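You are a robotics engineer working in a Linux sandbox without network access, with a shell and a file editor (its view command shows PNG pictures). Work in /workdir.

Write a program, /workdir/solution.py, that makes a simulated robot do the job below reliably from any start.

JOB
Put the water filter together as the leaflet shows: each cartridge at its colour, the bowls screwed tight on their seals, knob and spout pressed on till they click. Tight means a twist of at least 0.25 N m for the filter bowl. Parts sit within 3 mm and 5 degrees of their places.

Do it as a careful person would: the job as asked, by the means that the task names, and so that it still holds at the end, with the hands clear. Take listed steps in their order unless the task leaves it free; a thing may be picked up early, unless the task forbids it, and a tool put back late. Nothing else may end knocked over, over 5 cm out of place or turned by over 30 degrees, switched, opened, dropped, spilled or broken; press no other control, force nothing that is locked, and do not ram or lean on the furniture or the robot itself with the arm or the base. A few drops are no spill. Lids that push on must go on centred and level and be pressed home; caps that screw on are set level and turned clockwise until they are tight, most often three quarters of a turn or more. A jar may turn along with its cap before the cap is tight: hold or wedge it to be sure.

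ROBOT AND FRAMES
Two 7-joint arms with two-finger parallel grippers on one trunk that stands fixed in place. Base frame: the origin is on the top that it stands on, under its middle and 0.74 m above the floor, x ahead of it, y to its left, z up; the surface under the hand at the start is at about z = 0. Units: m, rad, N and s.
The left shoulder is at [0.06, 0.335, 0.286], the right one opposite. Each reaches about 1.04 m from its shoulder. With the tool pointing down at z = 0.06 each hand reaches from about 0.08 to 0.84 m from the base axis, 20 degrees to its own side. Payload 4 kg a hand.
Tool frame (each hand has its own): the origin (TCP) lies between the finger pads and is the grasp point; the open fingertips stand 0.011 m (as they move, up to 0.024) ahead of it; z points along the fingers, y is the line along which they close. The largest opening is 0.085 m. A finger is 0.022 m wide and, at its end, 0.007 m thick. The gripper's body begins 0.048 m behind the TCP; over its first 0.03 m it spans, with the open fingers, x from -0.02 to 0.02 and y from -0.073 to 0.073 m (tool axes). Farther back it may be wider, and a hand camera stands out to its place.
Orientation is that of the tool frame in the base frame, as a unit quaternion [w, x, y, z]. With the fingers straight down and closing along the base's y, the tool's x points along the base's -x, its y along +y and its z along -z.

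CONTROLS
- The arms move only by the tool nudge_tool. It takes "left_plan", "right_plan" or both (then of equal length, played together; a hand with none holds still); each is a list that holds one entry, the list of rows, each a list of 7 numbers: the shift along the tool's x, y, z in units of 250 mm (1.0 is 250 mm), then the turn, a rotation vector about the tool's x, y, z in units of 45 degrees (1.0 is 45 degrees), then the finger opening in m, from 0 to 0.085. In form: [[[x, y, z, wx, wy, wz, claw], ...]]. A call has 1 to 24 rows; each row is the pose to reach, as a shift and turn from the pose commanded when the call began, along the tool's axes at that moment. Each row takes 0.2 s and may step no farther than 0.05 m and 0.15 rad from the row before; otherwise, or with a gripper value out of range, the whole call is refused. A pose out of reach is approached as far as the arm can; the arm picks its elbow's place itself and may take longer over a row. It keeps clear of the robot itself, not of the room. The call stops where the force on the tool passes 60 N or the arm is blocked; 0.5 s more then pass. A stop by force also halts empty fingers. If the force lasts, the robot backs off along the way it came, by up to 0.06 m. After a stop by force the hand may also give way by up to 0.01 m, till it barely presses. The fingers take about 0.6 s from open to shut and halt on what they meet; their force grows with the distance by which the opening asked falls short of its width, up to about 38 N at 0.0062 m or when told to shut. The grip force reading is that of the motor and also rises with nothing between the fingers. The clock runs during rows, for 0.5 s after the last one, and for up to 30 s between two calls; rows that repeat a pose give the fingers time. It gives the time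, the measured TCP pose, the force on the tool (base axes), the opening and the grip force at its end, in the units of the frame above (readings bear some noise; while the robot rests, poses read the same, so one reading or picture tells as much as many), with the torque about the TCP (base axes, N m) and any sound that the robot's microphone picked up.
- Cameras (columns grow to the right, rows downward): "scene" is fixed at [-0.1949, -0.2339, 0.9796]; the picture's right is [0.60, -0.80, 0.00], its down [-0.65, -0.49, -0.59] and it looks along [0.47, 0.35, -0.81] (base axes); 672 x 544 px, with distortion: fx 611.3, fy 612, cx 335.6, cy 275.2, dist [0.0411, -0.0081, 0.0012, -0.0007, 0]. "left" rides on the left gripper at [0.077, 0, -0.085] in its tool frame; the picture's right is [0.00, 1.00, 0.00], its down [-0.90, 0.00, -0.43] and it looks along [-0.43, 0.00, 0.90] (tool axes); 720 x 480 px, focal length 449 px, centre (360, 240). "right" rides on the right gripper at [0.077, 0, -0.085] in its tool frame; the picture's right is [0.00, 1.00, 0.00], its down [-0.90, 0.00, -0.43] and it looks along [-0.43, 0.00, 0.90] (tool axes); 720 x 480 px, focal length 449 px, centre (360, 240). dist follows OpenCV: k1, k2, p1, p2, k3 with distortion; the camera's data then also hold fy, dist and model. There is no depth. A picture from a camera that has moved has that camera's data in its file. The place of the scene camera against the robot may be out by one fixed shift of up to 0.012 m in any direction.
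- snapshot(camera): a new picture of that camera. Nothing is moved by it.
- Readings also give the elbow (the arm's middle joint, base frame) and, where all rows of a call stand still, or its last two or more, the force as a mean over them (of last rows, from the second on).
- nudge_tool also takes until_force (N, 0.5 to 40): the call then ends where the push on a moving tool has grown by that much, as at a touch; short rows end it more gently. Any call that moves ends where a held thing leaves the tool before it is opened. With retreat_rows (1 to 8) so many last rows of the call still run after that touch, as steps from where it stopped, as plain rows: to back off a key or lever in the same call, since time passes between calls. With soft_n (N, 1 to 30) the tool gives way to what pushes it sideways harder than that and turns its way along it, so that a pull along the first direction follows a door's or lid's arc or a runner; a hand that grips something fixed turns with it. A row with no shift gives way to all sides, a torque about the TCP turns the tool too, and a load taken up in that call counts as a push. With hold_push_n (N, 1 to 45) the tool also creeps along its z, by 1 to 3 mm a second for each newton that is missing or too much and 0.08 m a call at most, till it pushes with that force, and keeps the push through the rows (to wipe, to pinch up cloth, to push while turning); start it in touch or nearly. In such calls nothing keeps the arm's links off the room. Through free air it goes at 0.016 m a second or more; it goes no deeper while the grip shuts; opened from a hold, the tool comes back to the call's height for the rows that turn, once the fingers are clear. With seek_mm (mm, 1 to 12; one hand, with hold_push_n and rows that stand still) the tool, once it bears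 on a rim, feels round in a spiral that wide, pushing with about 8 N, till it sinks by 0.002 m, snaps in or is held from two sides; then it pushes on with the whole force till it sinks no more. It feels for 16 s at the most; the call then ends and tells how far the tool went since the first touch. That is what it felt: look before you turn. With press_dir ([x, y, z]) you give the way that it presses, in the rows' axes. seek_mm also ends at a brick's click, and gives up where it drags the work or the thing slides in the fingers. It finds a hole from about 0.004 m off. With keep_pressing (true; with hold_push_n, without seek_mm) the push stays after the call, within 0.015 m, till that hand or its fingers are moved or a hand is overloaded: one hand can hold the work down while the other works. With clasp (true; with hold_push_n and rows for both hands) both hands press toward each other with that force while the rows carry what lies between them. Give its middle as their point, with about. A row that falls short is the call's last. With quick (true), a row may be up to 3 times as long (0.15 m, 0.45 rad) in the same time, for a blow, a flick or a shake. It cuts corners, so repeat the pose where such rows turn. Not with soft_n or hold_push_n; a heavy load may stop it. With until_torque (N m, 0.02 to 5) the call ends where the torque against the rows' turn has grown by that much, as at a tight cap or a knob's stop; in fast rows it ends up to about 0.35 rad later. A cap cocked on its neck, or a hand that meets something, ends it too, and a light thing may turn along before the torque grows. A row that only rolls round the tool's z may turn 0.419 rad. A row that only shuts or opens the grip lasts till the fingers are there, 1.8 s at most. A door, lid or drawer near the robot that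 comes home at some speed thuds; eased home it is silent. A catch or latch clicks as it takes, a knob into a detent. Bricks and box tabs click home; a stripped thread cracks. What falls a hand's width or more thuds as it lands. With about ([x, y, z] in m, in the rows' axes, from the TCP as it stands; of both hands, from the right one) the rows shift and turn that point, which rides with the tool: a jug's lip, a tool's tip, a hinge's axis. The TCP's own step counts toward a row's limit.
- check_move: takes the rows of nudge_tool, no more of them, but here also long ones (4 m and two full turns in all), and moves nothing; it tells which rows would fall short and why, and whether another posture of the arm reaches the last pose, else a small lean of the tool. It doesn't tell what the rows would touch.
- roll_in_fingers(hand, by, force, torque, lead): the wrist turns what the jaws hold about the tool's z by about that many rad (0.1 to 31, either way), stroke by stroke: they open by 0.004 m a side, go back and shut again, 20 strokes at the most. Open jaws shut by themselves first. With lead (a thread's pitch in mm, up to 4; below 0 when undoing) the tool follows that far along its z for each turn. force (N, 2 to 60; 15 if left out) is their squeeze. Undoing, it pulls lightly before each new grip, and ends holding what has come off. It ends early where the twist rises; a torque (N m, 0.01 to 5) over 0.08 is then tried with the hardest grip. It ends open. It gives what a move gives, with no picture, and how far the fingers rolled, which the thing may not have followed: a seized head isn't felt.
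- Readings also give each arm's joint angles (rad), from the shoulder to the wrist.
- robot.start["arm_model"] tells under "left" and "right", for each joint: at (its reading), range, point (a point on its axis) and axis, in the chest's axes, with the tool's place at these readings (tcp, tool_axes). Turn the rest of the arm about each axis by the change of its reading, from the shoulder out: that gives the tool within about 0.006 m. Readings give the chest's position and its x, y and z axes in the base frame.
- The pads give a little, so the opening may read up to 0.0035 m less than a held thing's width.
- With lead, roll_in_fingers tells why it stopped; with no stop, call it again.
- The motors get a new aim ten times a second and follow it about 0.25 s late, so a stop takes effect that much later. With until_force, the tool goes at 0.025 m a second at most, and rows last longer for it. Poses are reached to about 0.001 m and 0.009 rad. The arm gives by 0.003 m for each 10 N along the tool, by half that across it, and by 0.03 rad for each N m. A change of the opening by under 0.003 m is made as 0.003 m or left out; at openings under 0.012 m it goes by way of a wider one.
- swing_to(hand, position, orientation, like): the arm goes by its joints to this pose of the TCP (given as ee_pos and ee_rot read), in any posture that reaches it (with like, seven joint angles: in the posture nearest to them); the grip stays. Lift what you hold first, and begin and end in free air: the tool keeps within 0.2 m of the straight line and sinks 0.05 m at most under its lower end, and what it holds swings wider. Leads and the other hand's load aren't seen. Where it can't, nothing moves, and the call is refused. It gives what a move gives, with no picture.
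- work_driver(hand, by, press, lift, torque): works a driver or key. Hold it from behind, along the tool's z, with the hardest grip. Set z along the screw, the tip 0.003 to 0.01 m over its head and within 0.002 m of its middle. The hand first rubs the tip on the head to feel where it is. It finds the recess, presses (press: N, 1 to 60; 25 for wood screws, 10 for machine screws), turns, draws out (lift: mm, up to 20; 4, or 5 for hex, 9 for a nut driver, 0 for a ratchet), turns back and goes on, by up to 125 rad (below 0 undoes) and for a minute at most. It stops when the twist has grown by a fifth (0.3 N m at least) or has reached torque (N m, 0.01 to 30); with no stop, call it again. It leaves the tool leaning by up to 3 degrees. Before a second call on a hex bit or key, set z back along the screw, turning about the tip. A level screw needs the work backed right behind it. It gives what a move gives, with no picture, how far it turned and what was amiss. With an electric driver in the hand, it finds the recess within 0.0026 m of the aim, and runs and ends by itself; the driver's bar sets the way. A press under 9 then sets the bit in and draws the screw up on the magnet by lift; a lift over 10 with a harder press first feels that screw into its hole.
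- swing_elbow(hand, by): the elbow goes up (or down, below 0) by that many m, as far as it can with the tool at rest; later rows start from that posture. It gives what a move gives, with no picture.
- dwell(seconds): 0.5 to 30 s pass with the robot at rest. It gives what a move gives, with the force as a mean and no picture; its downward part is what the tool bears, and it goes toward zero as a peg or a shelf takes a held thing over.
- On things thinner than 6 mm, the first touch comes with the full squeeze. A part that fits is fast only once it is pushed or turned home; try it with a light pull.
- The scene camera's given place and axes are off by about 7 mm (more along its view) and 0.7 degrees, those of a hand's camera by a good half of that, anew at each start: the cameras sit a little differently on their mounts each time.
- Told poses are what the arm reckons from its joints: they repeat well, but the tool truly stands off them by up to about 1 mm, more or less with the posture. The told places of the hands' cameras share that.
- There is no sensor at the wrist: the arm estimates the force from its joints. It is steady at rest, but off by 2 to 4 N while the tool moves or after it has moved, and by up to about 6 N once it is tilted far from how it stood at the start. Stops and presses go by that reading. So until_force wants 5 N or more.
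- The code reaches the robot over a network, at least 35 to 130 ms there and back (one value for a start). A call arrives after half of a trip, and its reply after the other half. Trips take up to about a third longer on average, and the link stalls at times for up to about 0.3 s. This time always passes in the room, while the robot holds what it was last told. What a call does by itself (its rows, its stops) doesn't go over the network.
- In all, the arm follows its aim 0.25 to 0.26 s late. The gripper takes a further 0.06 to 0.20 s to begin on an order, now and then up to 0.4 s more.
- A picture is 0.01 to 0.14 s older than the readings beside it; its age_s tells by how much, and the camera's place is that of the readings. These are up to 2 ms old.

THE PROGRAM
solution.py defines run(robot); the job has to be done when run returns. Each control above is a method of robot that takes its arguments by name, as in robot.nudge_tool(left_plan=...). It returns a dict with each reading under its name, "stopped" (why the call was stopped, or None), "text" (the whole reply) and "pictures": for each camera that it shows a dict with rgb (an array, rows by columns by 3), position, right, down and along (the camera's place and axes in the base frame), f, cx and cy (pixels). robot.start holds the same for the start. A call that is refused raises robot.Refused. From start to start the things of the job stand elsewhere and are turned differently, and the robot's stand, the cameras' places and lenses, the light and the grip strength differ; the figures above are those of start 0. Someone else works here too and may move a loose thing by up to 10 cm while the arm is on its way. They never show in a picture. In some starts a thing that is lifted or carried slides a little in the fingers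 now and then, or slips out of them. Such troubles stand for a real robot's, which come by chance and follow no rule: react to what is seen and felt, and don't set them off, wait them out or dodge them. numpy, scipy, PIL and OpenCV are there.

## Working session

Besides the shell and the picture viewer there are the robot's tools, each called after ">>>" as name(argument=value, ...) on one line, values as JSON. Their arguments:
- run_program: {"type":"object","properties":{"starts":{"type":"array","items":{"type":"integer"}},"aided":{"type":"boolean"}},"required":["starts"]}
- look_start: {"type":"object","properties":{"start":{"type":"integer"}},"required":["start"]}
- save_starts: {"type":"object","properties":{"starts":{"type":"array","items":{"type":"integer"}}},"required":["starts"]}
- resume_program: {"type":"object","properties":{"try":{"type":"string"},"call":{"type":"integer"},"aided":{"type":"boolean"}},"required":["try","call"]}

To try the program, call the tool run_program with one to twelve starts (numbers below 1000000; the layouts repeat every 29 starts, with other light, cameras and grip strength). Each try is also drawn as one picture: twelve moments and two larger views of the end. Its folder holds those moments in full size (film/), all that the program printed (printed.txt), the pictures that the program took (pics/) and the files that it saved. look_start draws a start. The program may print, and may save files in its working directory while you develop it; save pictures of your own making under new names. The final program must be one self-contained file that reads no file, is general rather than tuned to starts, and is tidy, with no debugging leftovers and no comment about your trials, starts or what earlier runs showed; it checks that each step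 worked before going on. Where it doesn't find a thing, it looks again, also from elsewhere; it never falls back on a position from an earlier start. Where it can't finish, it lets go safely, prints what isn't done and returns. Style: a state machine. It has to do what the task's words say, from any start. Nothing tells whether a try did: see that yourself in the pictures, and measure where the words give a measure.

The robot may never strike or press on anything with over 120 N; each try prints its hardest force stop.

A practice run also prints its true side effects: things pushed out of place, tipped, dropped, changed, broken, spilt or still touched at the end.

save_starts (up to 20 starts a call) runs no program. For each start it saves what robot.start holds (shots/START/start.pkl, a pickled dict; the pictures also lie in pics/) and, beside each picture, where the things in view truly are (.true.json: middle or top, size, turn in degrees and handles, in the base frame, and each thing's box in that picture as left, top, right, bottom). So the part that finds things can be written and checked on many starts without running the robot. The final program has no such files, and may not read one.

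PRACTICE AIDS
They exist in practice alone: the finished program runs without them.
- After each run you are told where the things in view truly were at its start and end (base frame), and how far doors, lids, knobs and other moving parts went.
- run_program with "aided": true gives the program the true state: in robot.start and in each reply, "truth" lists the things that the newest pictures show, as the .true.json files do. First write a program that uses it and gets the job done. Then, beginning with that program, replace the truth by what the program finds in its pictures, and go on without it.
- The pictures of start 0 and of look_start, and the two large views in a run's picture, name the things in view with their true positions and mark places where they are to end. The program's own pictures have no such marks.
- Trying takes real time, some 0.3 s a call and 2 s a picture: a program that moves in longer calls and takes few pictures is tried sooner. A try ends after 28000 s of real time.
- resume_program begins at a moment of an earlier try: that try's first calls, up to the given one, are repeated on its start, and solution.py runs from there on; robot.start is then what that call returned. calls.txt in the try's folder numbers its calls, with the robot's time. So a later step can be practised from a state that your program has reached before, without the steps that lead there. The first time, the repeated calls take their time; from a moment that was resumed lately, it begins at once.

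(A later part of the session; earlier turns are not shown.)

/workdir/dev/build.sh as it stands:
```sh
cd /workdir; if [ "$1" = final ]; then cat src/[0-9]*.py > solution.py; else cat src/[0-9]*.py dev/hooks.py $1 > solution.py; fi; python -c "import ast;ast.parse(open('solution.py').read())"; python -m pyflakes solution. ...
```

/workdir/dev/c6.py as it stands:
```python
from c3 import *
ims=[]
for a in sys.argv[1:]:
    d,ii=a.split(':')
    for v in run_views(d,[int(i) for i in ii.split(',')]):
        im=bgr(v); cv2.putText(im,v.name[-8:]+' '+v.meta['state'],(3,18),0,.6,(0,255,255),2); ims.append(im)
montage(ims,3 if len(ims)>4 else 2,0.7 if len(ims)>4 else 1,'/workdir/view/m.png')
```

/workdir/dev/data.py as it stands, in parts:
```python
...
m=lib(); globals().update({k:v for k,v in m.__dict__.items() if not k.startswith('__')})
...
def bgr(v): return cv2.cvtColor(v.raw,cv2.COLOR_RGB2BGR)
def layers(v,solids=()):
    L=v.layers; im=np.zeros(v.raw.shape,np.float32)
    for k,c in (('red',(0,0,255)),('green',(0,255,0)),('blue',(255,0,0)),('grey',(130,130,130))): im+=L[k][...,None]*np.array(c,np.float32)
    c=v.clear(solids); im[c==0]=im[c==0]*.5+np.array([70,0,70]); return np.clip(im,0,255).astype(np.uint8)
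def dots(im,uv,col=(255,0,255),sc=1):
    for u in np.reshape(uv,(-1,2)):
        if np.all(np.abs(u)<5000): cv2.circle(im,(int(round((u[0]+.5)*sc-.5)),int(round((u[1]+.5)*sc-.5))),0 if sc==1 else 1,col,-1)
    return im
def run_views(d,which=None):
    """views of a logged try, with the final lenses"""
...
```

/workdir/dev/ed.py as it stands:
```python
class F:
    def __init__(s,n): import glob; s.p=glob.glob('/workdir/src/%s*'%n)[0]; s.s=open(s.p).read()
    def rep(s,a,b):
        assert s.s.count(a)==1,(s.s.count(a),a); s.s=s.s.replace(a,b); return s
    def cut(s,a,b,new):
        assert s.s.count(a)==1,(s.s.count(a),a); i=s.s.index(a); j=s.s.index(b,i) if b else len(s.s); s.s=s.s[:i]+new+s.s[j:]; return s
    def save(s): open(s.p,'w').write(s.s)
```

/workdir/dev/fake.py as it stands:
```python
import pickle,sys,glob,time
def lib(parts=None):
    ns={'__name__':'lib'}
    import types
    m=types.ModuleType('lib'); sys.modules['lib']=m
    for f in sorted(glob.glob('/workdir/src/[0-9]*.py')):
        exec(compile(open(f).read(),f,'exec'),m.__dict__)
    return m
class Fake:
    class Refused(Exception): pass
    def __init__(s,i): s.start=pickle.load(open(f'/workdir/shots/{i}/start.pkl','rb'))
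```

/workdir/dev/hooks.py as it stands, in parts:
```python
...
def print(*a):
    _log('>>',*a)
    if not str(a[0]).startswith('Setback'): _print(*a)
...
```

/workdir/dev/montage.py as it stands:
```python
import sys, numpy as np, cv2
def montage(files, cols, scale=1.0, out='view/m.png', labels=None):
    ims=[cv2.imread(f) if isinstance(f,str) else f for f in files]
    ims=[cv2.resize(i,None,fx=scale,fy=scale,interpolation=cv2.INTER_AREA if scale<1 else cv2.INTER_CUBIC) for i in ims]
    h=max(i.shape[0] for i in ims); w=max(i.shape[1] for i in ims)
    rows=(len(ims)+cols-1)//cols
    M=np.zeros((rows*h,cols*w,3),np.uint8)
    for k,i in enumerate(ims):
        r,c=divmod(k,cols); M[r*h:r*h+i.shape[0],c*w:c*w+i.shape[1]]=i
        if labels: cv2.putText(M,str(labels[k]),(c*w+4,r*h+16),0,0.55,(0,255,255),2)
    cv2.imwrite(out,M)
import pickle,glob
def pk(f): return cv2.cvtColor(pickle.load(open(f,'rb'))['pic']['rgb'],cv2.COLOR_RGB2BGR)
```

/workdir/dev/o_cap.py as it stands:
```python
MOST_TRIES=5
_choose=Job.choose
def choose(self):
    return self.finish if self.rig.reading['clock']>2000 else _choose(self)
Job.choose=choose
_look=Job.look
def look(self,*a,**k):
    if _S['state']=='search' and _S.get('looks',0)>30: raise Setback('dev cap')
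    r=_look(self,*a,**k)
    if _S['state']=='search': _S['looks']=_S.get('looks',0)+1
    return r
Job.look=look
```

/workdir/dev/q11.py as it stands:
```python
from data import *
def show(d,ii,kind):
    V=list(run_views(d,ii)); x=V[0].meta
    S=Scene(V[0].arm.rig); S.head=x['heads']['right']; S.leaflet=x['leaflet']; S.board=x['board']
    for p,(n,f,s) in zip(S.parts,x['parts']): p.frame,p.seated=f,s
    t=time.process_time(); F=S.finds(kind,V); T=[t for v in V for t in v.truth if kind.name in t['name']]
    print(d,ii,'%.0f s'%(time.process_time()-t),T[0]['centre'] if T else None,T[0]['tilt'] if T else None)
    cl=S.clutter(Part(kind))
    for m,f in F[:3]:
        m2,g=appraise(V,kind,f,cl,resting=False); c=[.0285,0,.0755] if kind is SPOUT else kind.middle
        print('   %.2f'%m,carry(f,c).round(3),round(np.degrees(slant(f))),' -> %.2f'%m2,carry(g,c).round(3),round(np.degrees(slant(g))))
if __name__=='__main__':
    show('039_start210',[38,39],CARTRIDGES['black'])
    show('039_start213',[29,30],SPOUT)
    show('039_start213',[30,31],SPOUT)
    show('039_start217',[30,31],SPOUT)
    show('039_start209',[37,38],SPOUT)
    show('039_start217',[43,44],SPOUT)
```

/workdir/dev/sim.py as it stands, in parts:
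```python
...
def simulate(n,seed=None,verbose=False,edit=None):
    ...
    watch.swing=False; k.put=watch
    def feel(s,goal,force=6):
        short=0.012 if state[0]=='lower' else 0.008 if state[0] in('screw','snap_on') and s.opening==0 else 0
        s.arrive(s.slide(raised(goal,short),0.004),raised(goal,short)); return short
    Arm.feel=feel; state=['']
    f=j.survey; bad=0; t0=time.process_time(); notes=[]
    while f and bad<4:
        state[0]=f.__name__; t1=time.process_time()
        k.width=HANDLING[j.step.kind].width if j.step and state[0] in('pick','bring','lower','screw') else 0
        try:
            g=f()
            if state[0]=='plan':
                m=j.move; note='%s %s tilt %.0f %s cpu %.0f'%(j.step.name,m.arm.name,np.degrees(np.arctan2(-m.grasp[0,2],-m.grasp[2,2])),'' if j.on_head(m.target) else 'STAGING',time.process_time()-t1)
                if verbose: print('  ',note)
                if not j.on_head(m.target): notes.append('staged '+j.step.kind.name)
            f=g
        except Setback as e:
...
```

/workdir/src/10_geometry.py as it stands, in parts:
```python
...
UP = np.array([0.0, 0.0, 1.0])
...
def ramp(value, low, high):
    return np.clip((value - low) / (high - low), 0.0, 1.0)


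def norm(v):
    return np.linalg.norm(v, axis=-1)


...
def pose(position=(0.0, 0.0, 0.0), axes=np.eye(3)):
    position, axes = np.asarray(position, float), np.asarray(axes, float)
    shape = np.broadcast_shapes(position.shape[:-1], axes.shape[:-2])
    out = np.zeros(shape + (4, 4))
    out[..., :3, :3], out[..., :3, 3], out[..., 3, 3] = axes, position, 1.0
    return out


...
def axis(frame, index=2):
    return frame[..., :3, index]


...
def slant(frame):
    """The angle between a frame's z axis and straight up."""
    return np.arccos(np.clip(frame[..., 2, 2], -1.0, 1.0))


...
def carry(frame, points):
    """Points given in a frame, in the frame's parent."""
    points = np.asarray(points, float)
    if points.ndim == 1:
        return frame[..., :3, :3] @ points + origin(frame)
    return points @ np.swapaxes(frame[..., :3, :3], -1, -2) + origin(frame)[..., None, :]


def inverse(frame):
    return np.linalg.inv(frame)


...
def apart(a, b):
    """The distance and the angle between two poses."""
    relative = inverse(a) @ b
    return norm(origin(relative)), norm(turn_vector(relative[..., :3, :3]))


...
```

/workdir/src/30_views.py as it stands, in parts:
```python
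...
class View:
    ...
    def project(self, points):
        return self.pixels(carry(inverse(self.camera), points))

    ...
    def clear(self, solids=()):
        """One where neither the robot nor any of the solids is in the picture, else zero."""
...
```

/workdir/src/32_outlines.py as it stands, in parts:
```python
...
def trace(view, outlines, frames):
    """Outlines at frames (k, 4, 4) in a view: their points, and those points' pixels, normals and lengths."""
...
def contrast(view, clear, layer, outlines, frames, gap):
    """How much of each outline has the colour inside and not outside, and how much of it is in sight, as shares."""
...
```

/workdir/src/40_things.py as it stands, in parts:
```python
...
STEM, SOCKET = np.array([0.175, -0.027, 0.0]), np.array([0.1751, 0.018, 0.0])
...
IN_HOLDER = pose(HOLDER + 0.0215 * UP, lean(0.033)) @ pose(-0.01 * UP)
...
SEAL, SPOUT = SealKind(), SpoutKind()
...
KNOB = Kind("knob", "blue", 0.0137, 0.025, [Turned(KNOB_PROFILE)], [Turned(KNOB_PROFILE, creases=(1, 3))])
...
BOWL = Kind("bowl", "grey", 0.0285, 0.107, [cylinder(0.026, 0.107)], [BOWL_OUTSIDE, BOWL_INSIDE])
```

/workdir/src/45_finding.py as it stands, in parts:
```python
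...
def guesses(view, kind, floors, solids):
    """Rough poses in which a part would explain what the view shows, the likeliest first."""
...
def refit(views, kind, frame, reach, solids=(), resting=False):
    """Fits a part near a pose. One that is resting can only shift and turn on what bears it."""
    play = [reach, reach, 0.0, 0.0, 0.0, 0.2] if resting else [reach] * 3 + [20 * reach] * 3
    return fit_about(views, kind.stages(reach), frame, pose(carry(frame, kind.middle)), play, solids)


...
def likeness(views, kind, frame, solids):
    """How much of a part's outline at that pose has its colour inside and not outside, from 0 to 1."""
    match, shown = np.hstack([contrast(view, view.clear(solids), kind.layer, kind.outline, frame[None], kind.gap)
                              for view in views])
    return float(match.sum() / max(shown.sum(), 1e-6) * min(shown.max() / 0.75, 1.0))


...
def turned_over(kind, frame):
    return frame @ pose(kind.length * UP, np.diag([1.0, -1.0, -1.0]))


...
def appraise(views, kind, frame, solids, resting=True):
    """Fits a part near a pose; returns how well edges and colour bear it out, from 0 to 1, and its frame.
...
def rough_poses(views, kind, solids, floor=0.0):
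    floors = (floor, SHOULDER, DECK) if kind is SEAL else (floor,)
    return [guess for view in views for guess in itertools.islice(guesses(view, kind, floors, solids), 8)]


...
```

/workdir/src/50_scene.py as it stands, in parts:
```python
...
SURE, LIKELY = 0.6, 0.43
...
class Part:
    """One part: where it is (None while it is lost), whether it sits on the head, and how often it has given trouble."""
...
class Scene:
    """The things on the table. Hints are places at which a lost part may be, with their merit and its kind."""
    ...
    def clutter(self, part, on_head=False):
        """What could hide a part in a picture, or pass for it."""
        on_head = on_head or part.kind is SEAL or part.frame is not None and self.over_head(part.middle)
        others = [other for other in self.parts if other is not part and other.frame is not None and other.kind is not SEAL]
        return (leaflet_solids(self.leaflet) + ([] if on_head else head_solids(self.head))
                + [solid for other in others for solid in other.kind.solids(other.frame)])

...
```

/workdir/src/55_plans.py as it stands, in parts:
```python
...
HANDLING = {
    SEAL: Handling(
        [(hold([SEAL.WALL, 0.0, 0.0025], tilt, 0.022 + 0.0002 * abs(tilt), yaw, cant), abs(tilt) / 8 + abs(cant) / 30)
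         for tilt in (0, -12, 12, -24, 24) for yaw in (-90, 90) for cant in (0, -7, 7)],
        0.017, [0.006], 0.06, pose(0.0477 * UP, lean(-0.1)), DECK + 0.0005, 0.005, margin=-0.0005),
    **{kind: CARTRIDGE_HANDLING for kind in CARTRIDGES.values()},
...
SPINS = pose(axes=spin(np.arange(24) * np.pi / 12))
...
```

```bash
cd /workdir/dev && cat > /tmp/e3.py <<'EOF'
from ed import F
f=F('45')
f.cut("def candidates(","def rough_poses(",'''def same_pose(kind, a, b):
    if kind is SPOUT:
        return norm(carry(a, kind.core) - carry(b, kind.core)).max() < 0.008
    return norm(carry(a, kind.middle) - carry(b, kind.middle)) < 0.004 and abs(axis(a) @ axis(b)) > 0.98


def candidates(views, kind, starts, solids):
    """The appraisals of a part at rough poses, either way round where its ends differ, the best first."""
    found, tried = [], []
    for start in starts:
        if not any(same_pose(kind, start, other) for other in tried):
            ends = [start, turned_over(kind, start)] if kind in (BOWL, KNOB) else [start]
            found += [appraise(views, kind, end, solids) for end in ends]
            tried += [start, found[-1][1]]
    return sorted(found, key=lambda item: -item[0])


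def or_leaning(views, kind, merit, frame, solids):
    """An appraisal of a part that rests flat, unless the views fit much better with one that leans on something."""
    leaning = appraise(views, kind, frame, solids, resting=False)
    return leaning if leaning[0] > merit + 0.12 else (merit, frame)


''')
f.rep('''    leaning = appraise(views, kind, frame, solids, resting=False)
    return (*(leaning if leaning[0] > merit + 0.12 else found[0]), sure)''','''    return (*or_leaning(views, kind, merit, frame, solids), sure)''')
f.save()
f=F('50')
f.rep("self.spout.frame = board @ IN_HOLDER","self.spout.frame = board @ inverse(self.board) @ self.spout.frame")
f.rep("kind is SPOUT and slant(part.frame) < 0.14","kind is SPOUT and slant(part.frame) < 0.5")
f.rep('''            starts += [self.board @ IN_HOLDER, *(self.head @ pose(SOCKET + HANDLING[SPOUT].home * UP) @ SPINS[::2])]
        return [(merit, frame) for merit, frame in candidates(views, kind, starts, clutter)
                if norm((cells - carry(frame, kind.middle))[:, :2]).min() < 0.06]
''','''            for upright in (self.board @ IN_HOLDER, self.head @ pose(SOCKET + HANDLING[SPOUT].home * UP)):
                starts += list(upright @ SPINS[::2])
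        found = [(merit, frame) for merit, frame in candidates(views, kind, starts, clutter)
                 if norm((cells - carry(frame, kind.middle))[:, :2]).min() < 0.06]
        return [or_leaning(views, kind, merit, frame, clutter) if 0.3 < merit < SURE else (merit, frame)
                for merit, frame in found]
''')
f.save()
EOF
PYTHONPATH=. python /tmp/e3.py; sed -i 's/HANDLING\[j.step.kind\].width if/HANDLING[j.step.kind].widths[0] if/' sim.py; python q11.py; python c6.py 039_start213:29,30,31,32 039_start209:37,38
```

```text
039_start210 [38, 39] 1 s [0.293, 0.147, 0.024] 83
   0.66 [0.297 0.15  0.018] 90  -> 0.78 [0.293 0.151 0.021] 98
   0.42 [0.273 0.167 0.018] 90  -> 0.00 [0.272 0.163 0.022] 94
   0.00 [0.325 0.132 0.018] 90  -> 0.00 [0.325 0.133 0.016] 97
039_start213 [29, 30] 4 s [0.219, 0.08, 0.008] 93
   0.44 [0.219 0.08  0.007] 93  -> 0.51 [0.221 0.079 0.011] 96
   0.37 [0.277 0.082 0.007] 93  -> 0.38 [0.278 0.085 0.01 ] 101
   0.35 [0.348 0.046 0.111] 0  -> 0.36 [0.349 0.053 0.1  ] 12
039_start213 [30, 31] 4 s [0.219, 0.08, 0.008] 93
   0.36 [0.278 0.063 0.007] 93  -> 0.33 [0.274 0.061 0.011] 94
   0.35 [0.348 0.046 0.111] 0  -> 0.36 [0.349 0.053 0.1  ] 12
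   0.32 [0.277 0.082 0.007] 93  -> 0.39 [0.275 0.082 0.005] 91
039_start217 [30, 31] 4 s [0.193, 0.054, 0.096] 9
   0.64 [0.195 0.058 0.086] 2  -> 0.67 [0.193 0.055 0.088] 2
   0.42 [0.182 0.066 0.086] 2  -> 0.50 [0.185 0.068 0.084] 7
   0.41 [0.213 0.113 0.088] 2  -> 0.41 [0.213 0.113 0.09 ] 2
039_start209 [37, 38] 4 s [0.303, -0.033, 0.103] 30
   0.43 [0.368 0.108 0.007] 93  -> 0.00 [0.368 0.108 0.007] 93
   0.41 [0.368 0.06  0.007] 93  -> 0.00 [0.368 0.06  0.007] 93
   0.40 [ 0.337 -0.037  0.111] 0  -> 0.47 [ 0.344 -0.031  0.11 ] 8
039_start217 [43, 44] 3 s [0.185, -0.307, 0.008] 93
   0.63 [ 0.184 -0.307  0.007] 93  -> 0.61 [ 0.184 -0.307  0.008] 94
   0.63 [ 0.184 -0.307  0.007] 93  -> 0.63 [ 0.184 -0.308  0.007] 94
   0.45 [ 0.165 -0.314  0.007] 93  -> 0.47 [ 0.168 -0.313  0.008] 95
```

View /workdir/view/m.png

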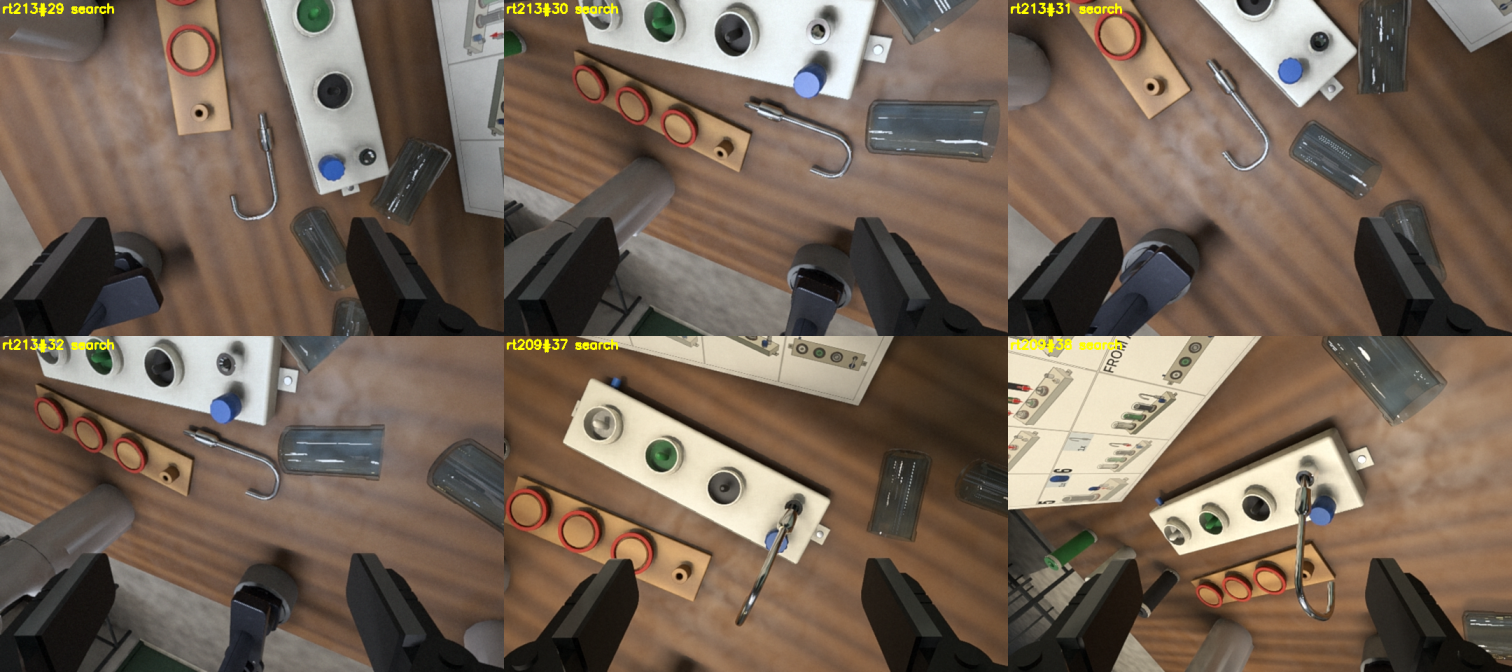

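```bash
cd /workdir/dev && cat > q12.py <<'EOF'
from data import *
V=list(run_views('039_start213',[29,30,31,32,36,37])); x=V[0].meta
S=Scene(V[0].arm.rig); S.head=x['heads']['right']; S.leaflet=x['leaflet']; S.board=x['board']
for p,(n,f,s) in zip(S.parts,x['parts']): p.frame,p.seated=f,s
kind=SPOUT; cl=S.clutter(Part(kind))
true=list(run_views('039_start213',[38]))[0].meta['parts'][-1][1]
ims=[]
for v in V:
    G=list(itertools.islice(guesses(v,kind,(0.,),cl),8))
    f,sh=refit([v],kind,true,.007,cl,True)
    print(v.index,v.arm.name,'guess dist',[round(float(norm(carry(g,kind.core)-carry(true,kind.core)).max()),3) for g in G],'share %.2f like %.2f moved %.4f'%(sh,likeness([v],kind,f,cl),apart(f,true)[0]), 'rough',contrast(v,v.clear(cl),'grey',kind.rough,f[None],1.25*kind.gap))
    c=v.project(carry(true,[.02,0,.08])).astype(int); im=layers(v,cl); dots(im,trace(v,kind.outline,f[None])[1]); r=dots(bgr(v),trace(v,kind.details,f[None])[1])
    sl=np.s_[max(c[1]-120,0):max(c[1]-120,0)+240,max(c[0]-120,0):max(c[0]-120,0)+240]; ims+=[cv2.resize(np.ascontiguousarray(q[sl]),(360,360)) for q in (r,im)]
montage(ims,4,1,'/workdir/view/m.png')
EOF
python q12.py
```

```text
29 right guess dist [0.007, 0.168, 0.175, 0.322, 0.131, 0.193, 0.152] share 0.70 like 0.28 moved 0.0004 rough (array([0.39189063]), array([1.]))
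30 right guess dist [0.19, 0.158, 0.055, 0.163, 0.135] share 0.62 like 0.07 moved 0.0003 rough (array([0.10699561]), array([1.]))
31 right guess dist [0.18, 0.161, 0.128, 0.059] share 0.58 like 0.01 moved 0.0006 rough (array([0.02729846]), array([1.]))
32 right guess dist [0.399, 0.011, 0.198, 0.401, 0.188, 0.358] share 0.90 like 0.03 moved 0.0005 rough (array([0.04557532]), array([1.]))
36 left guess dist [0.0, 0.173, 0.131, 0.199, 0.046] share 0.85 like 0.60 moved 0.0006 rough (array([0.59753378]), array([1.]))
37 left guess dist [0.001, 0.177, 0.2, 0.121, 0.1] share 0.84 like 0.49 moved 0.0018 rough (array([0.63676219]), array([1.]))
```

View /workdir/view/m.png

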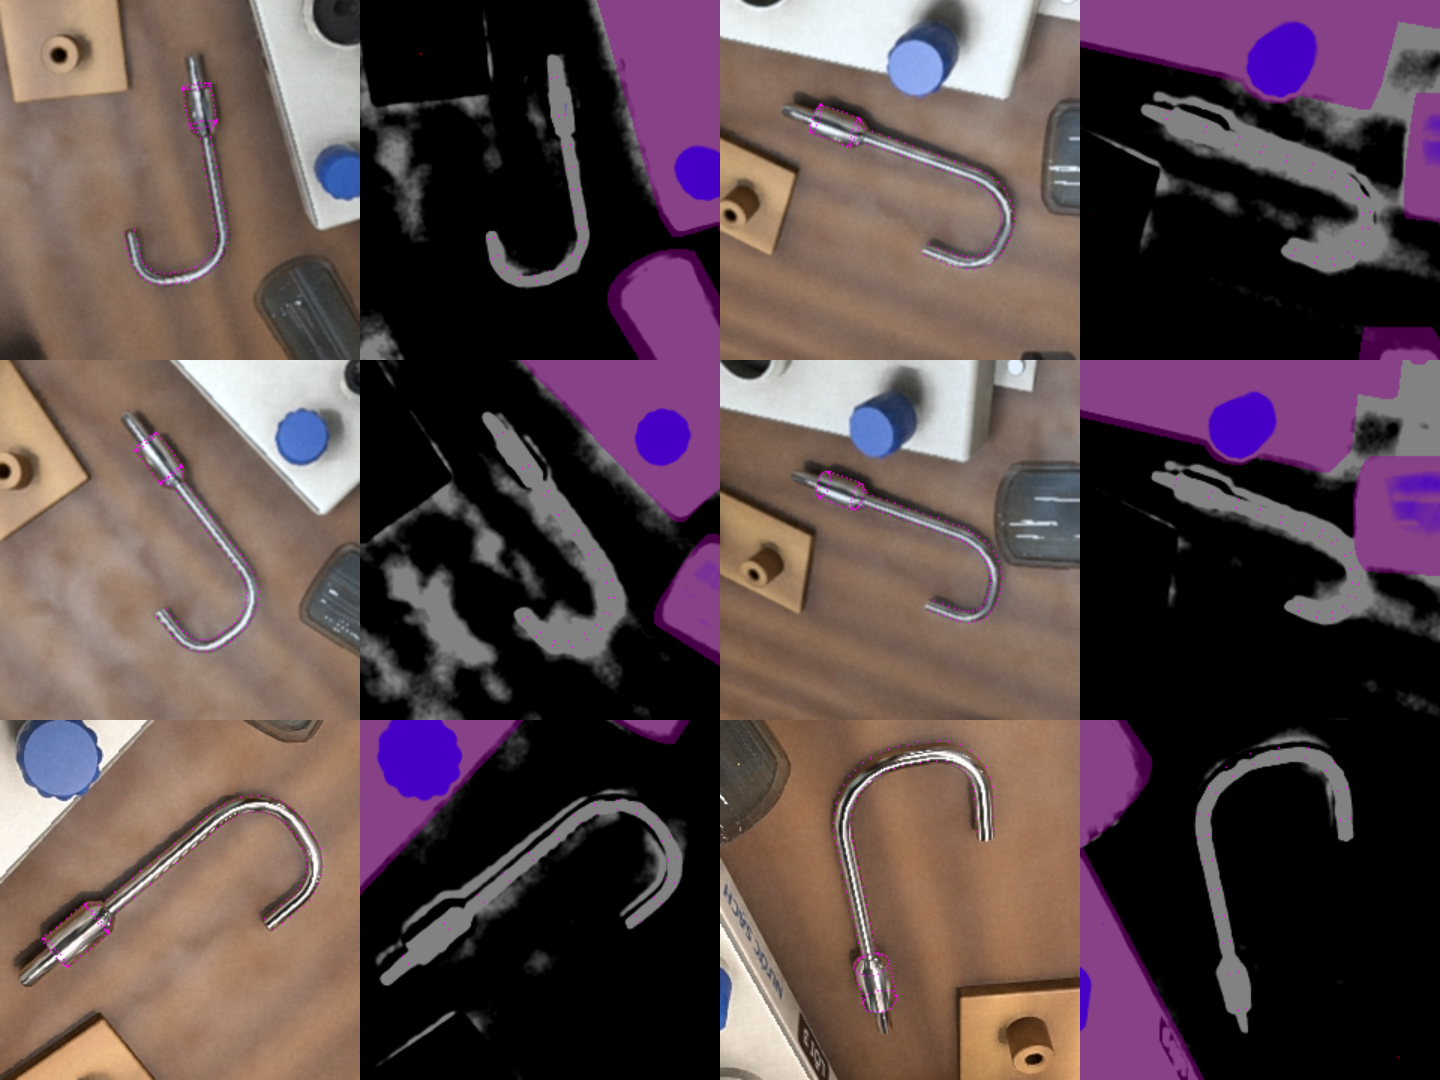

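```bash
cd /workdir/dev && cat > /tmp/e4.py <<'EOF'
from ed import F
F('30').rep('''    layers["bright"] = ramp(light, -1.2, 1.2)
''','''    layers["bright"] = ramp(light, -1.2, 1.2)
    glint = cv2.morphologyEx(blue, cv2.MORPH_TOPHAT, cv2.getStructuringElement(cv2.MORPH_ELLIPSE, (15, 15)))
    layers["streak"] = ramp(glint, 0.15, 0.5)
''').save()
F('40').rep('super().__init__("spout", "grey",','super().__init__("spout", "streak",').save()
F('45').rep('''    A grey part stands out by its colour only against the table.''','''    A colourless part stands out only against the table.''').rep('''if kind.layer != "grey" or kind.lowest''','''if kind.layer not in ("grey", "streak") or kind.lowest''').save()
EOF
PYTHONPATH=. python /tmp/e4.py; sed -i "s/contrast(v,v.clear(cl),'grey'/contrast(v,v.clear(cl),kind.layer/; s/im=layers(v,cl)/im=cv2.cvtColor((v.layers['streak']*200).astype(np.uint8),cv2.COLOR_GRAY2BGR)/; s/cl=S.clutter(Part(kind))/cl=S.clutter(Part(kind),True)/" q12.py; python q12.py
```

```text
29 right guess dist [0.003, 0.122, 0.128] share 0.70 like 0.74 moved 0.0004 rough (array([0.75226732]), array([1.]))
30 right guess dist [0.001, 0.126] share 0.62 like 0.67 moved 0.0003 rough (array([0.65854027]), array([1.]))
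31 right guess dist [0.002, 0.134] share 0.58 like 0.78 moved 0.0006 rough (array([0.78036493]), array([1.]))
32 right guess dist [0.002, 0.125, 0.164, 0.899, 0.345] share 0.90 like 0.53 moved 0.0005 rough (array([0.55823908]), array([1.]))
36 left guess dist [0.0, 0.127, 0.124] share 0.85 like 0.60 moved 0.0006 rough (array([0.59123469]), array([1.]))
37 left guess dist [0.001, 0.177, 0.3, 0.375, 0.475, 0.12, 0.413, 0.468] share 0.84 like 0.62 moved 0.0018 rough (array([0.70801674]), array([1.]))
```

View /workdir/view/m.png

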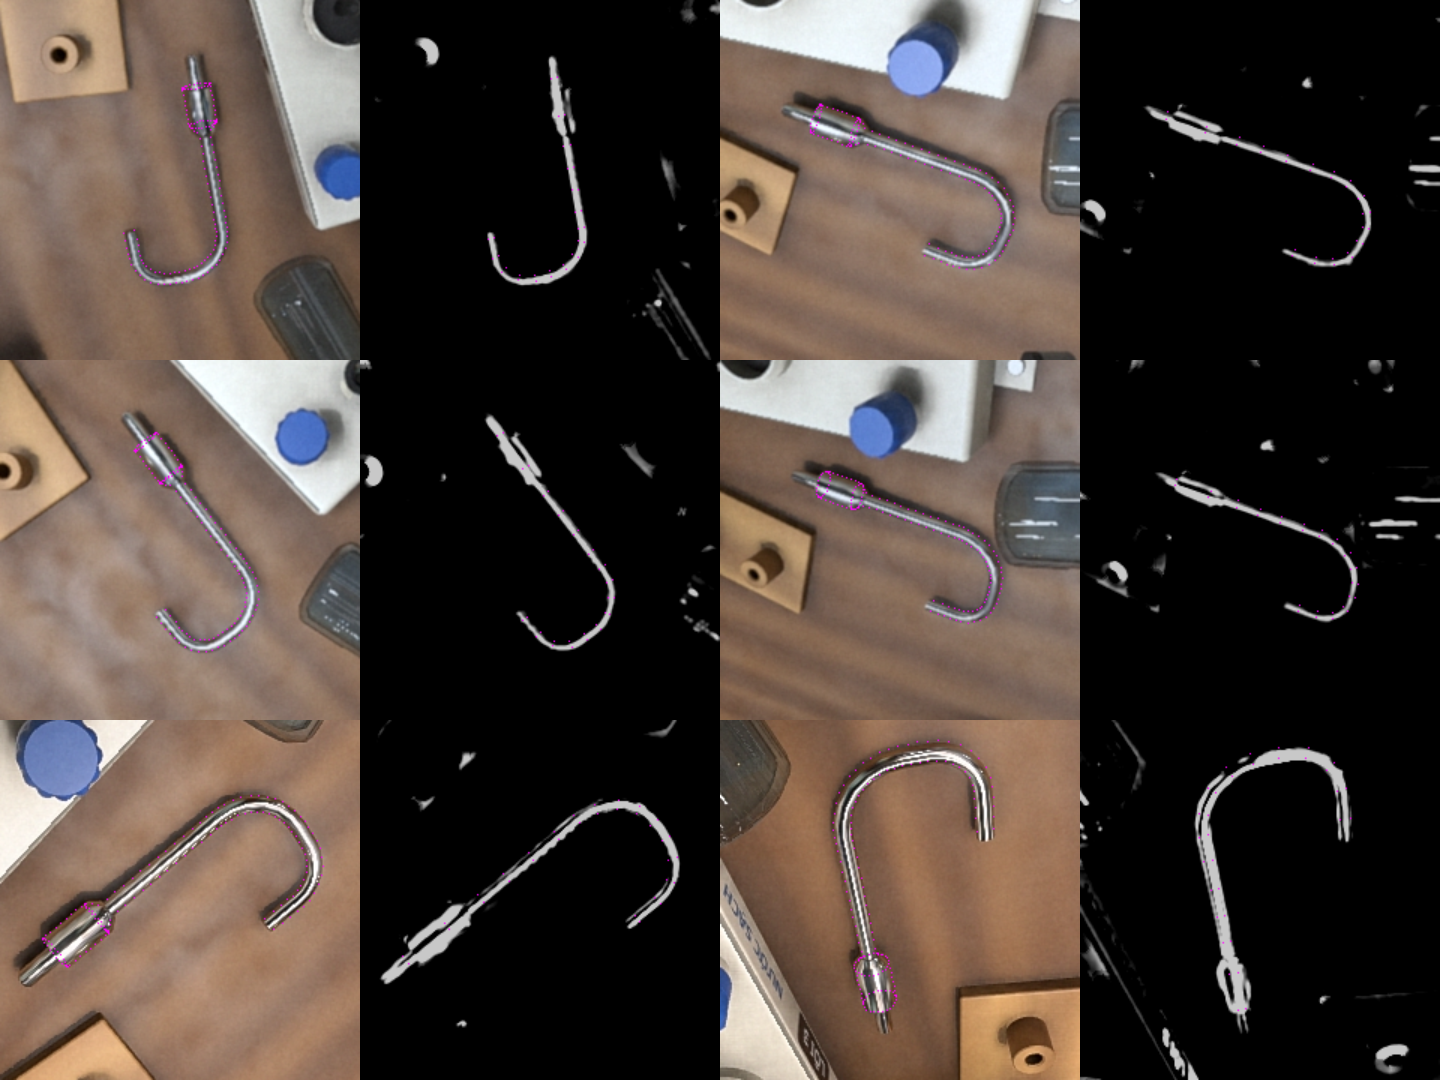

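```bash
cd /workdir/dev && sed -i "s/cl=S.clutter(Part(kind))/cl=S.clutter(Part(kind),kind is SPOUT)/" q11.py && python q11.py; grep -n "FORCED\|search\|lost" ../runs/039_start21[159]/log.txt | grep -v swing | cut -c1-150 | tail -40
```

```text
039_start210 [38, 39] 1 s [0.293, 0.147, 0.024] 83
   0.66 [0.297 0.15  0.018] 90  -> 0.78 [0.293 0.151 0.021] 98
   0.42 [0.273 0.167 0.018] 90  -> 0.00 [0.272 0.163 0.022] 94
   0.00 [0.325 0.132 0.018] 90  -> 0.00 [0.325 0.133 0.016] 97
039_start213 [29, 30] 3 s [0.219, 0.08, 0.008] 93
   0.68 [0.219 0.08  0.007] 93  -> 0.66 [0.219 0.08  0.006] 92
   0.40 [0.271 0.039 0.007] 93  -> 0.32 [0.273 0.038 0.012] 91
   0.34 [0.194 0.201 0.088] 2  -> 0.38 [0.193 0.205 0.084] 3
039_start213 [30, 31] 3 s [0.219, 0.08, 0.008] 93
   0.66 [0.219 0.08  0.007] 93  -> 0.69 [0.219 0.08  0.006] 94
   0.37 [0.218 0.074 0.007] 93  -> 0.37 [0.218 0.074 0.009] 93
   0.31 [0.272 0.037 0.007] 93  -> 0.37 [0.273 0.042 0.003] 100
039_start217 [30, 31] 4 s [0.193, 0.054, 0.096] 9
   0.64 [0.195 0.058 0.086] 2  -> 0.67 [0.193 0.055 0.088] 2
   0.42 [0.182 0.066 0.086] 2  -> 0.50 [0.185 0.068 0.084] 7
   0.41 [0.213 0.113 0.088] 2  -> 0.41 [0.213 0.113 0.09 ] 2
039_start209 [37, 38] 4 s [0.303, -0.033, 0.103] 30
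   0.36 [0.195 0.249 0.007] 93  -> 0.40 [0.196 0.247 0.014] 95
   0.47 [ 0.335 -0.033  0.109] 5  -> 0.47 [ 0.337 -0.032  0.11 ] 5
   0.34 [0.199 0.203 0.007] 93  -> 0.34 [0.2   0.196 0.009] 94
039_start217 [43, 44] 1 s [0.185, -0.307, 0.008] 93
   0.69 [ 0.184 -0.307  0.007] 93  -> 0.65 [ 0.184 -0.307  0.008] 94
   0.49 [ 0.165 -0.314  0.007] 93  -> 0.45 [ 0.169 -0.314  0.009] 95
   0.50 [ 0.193 -0.304  0.008] 92  -> 0.74 [ 0.185 -0.306  0.008] 93
../runs/039_start211/log.txt:11:  49.2    lost []
../runs/039_start211/log.txt:12:  49.2 search  #7
../runs/039_start211/log.txt:13:  49.2    lost []
../runs/039_start211/log.txt:34: 169.3    FORCED SLIP at [348.0, -39.0, 107.0]
../runs/039_start211/log.txt:38: 171.7 search  #18
../runs/039_start211/log.txt:39: 178.7    lost []
../runs/039_start211/log.txt:78: 279.8    FORCED SLIP at [399.0, -35.0, 218.0]
../runs/039_start211/log.txt:82: 280.6 search  #31
../runs/039_start211/log.txt:115: 461.3    lost ['white cartridge', 'black cartridge', 'bowl', 'bowl', 'bowl', 'spout']
../runs/039_start215/log.txt:14:  48.6    lost []
../runs/039_start215/log.txt:15:  48.6 search  #7
../runs/039_start215/log.txt:16:  48.6    lost []
../runs/039_start215/log.txt:38: 153.3    FORCED SLIP at [368.0, -34.0, 103.0]
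../runs/039_start215/log.txt:63: 203.2    FORCED SLIP at [406.0, -34.0, 207.0]
../runs/039_start215/log.txt:67: 203.9 search  #23
../runs/039_start215/log.txt:74: 295.9    lost []
../runs/039_start215/log.txt:84: 318.2 search  #47
../runs/039_start215/log.txt:94: 367.2    lost ['white cartridge', 'black cartridge', 'bowl', 'bowl', 'bowl', 'spout']
../runs/039_start219/log.txt:12:  54.6    lost ['bowl', 'bowl', 'bowl']
../runs/039_start219/log.txt:13:  54.6 search  #7
../runs/039_start219/log.txt:25: 246.2    lost ['bowl', 'bowl']
```

```bash
cd /workdir/dev && python sim.py 16 7 && sh build.sh "dev/o_cap.py" && du -sh /workdir/runs; df -h /workdir | tail -1
```

```text
16 None t 521 cpu 25 swings 24 wall 0.037 hand 0.034 ['staged bowl'] []
7 None t 676 cpu 24 swings 64 wall 0.060 hand 0.060 [] []
1.8G	/workdir/runs
/dev/vda        252G  3.5G   78G   5% /
```

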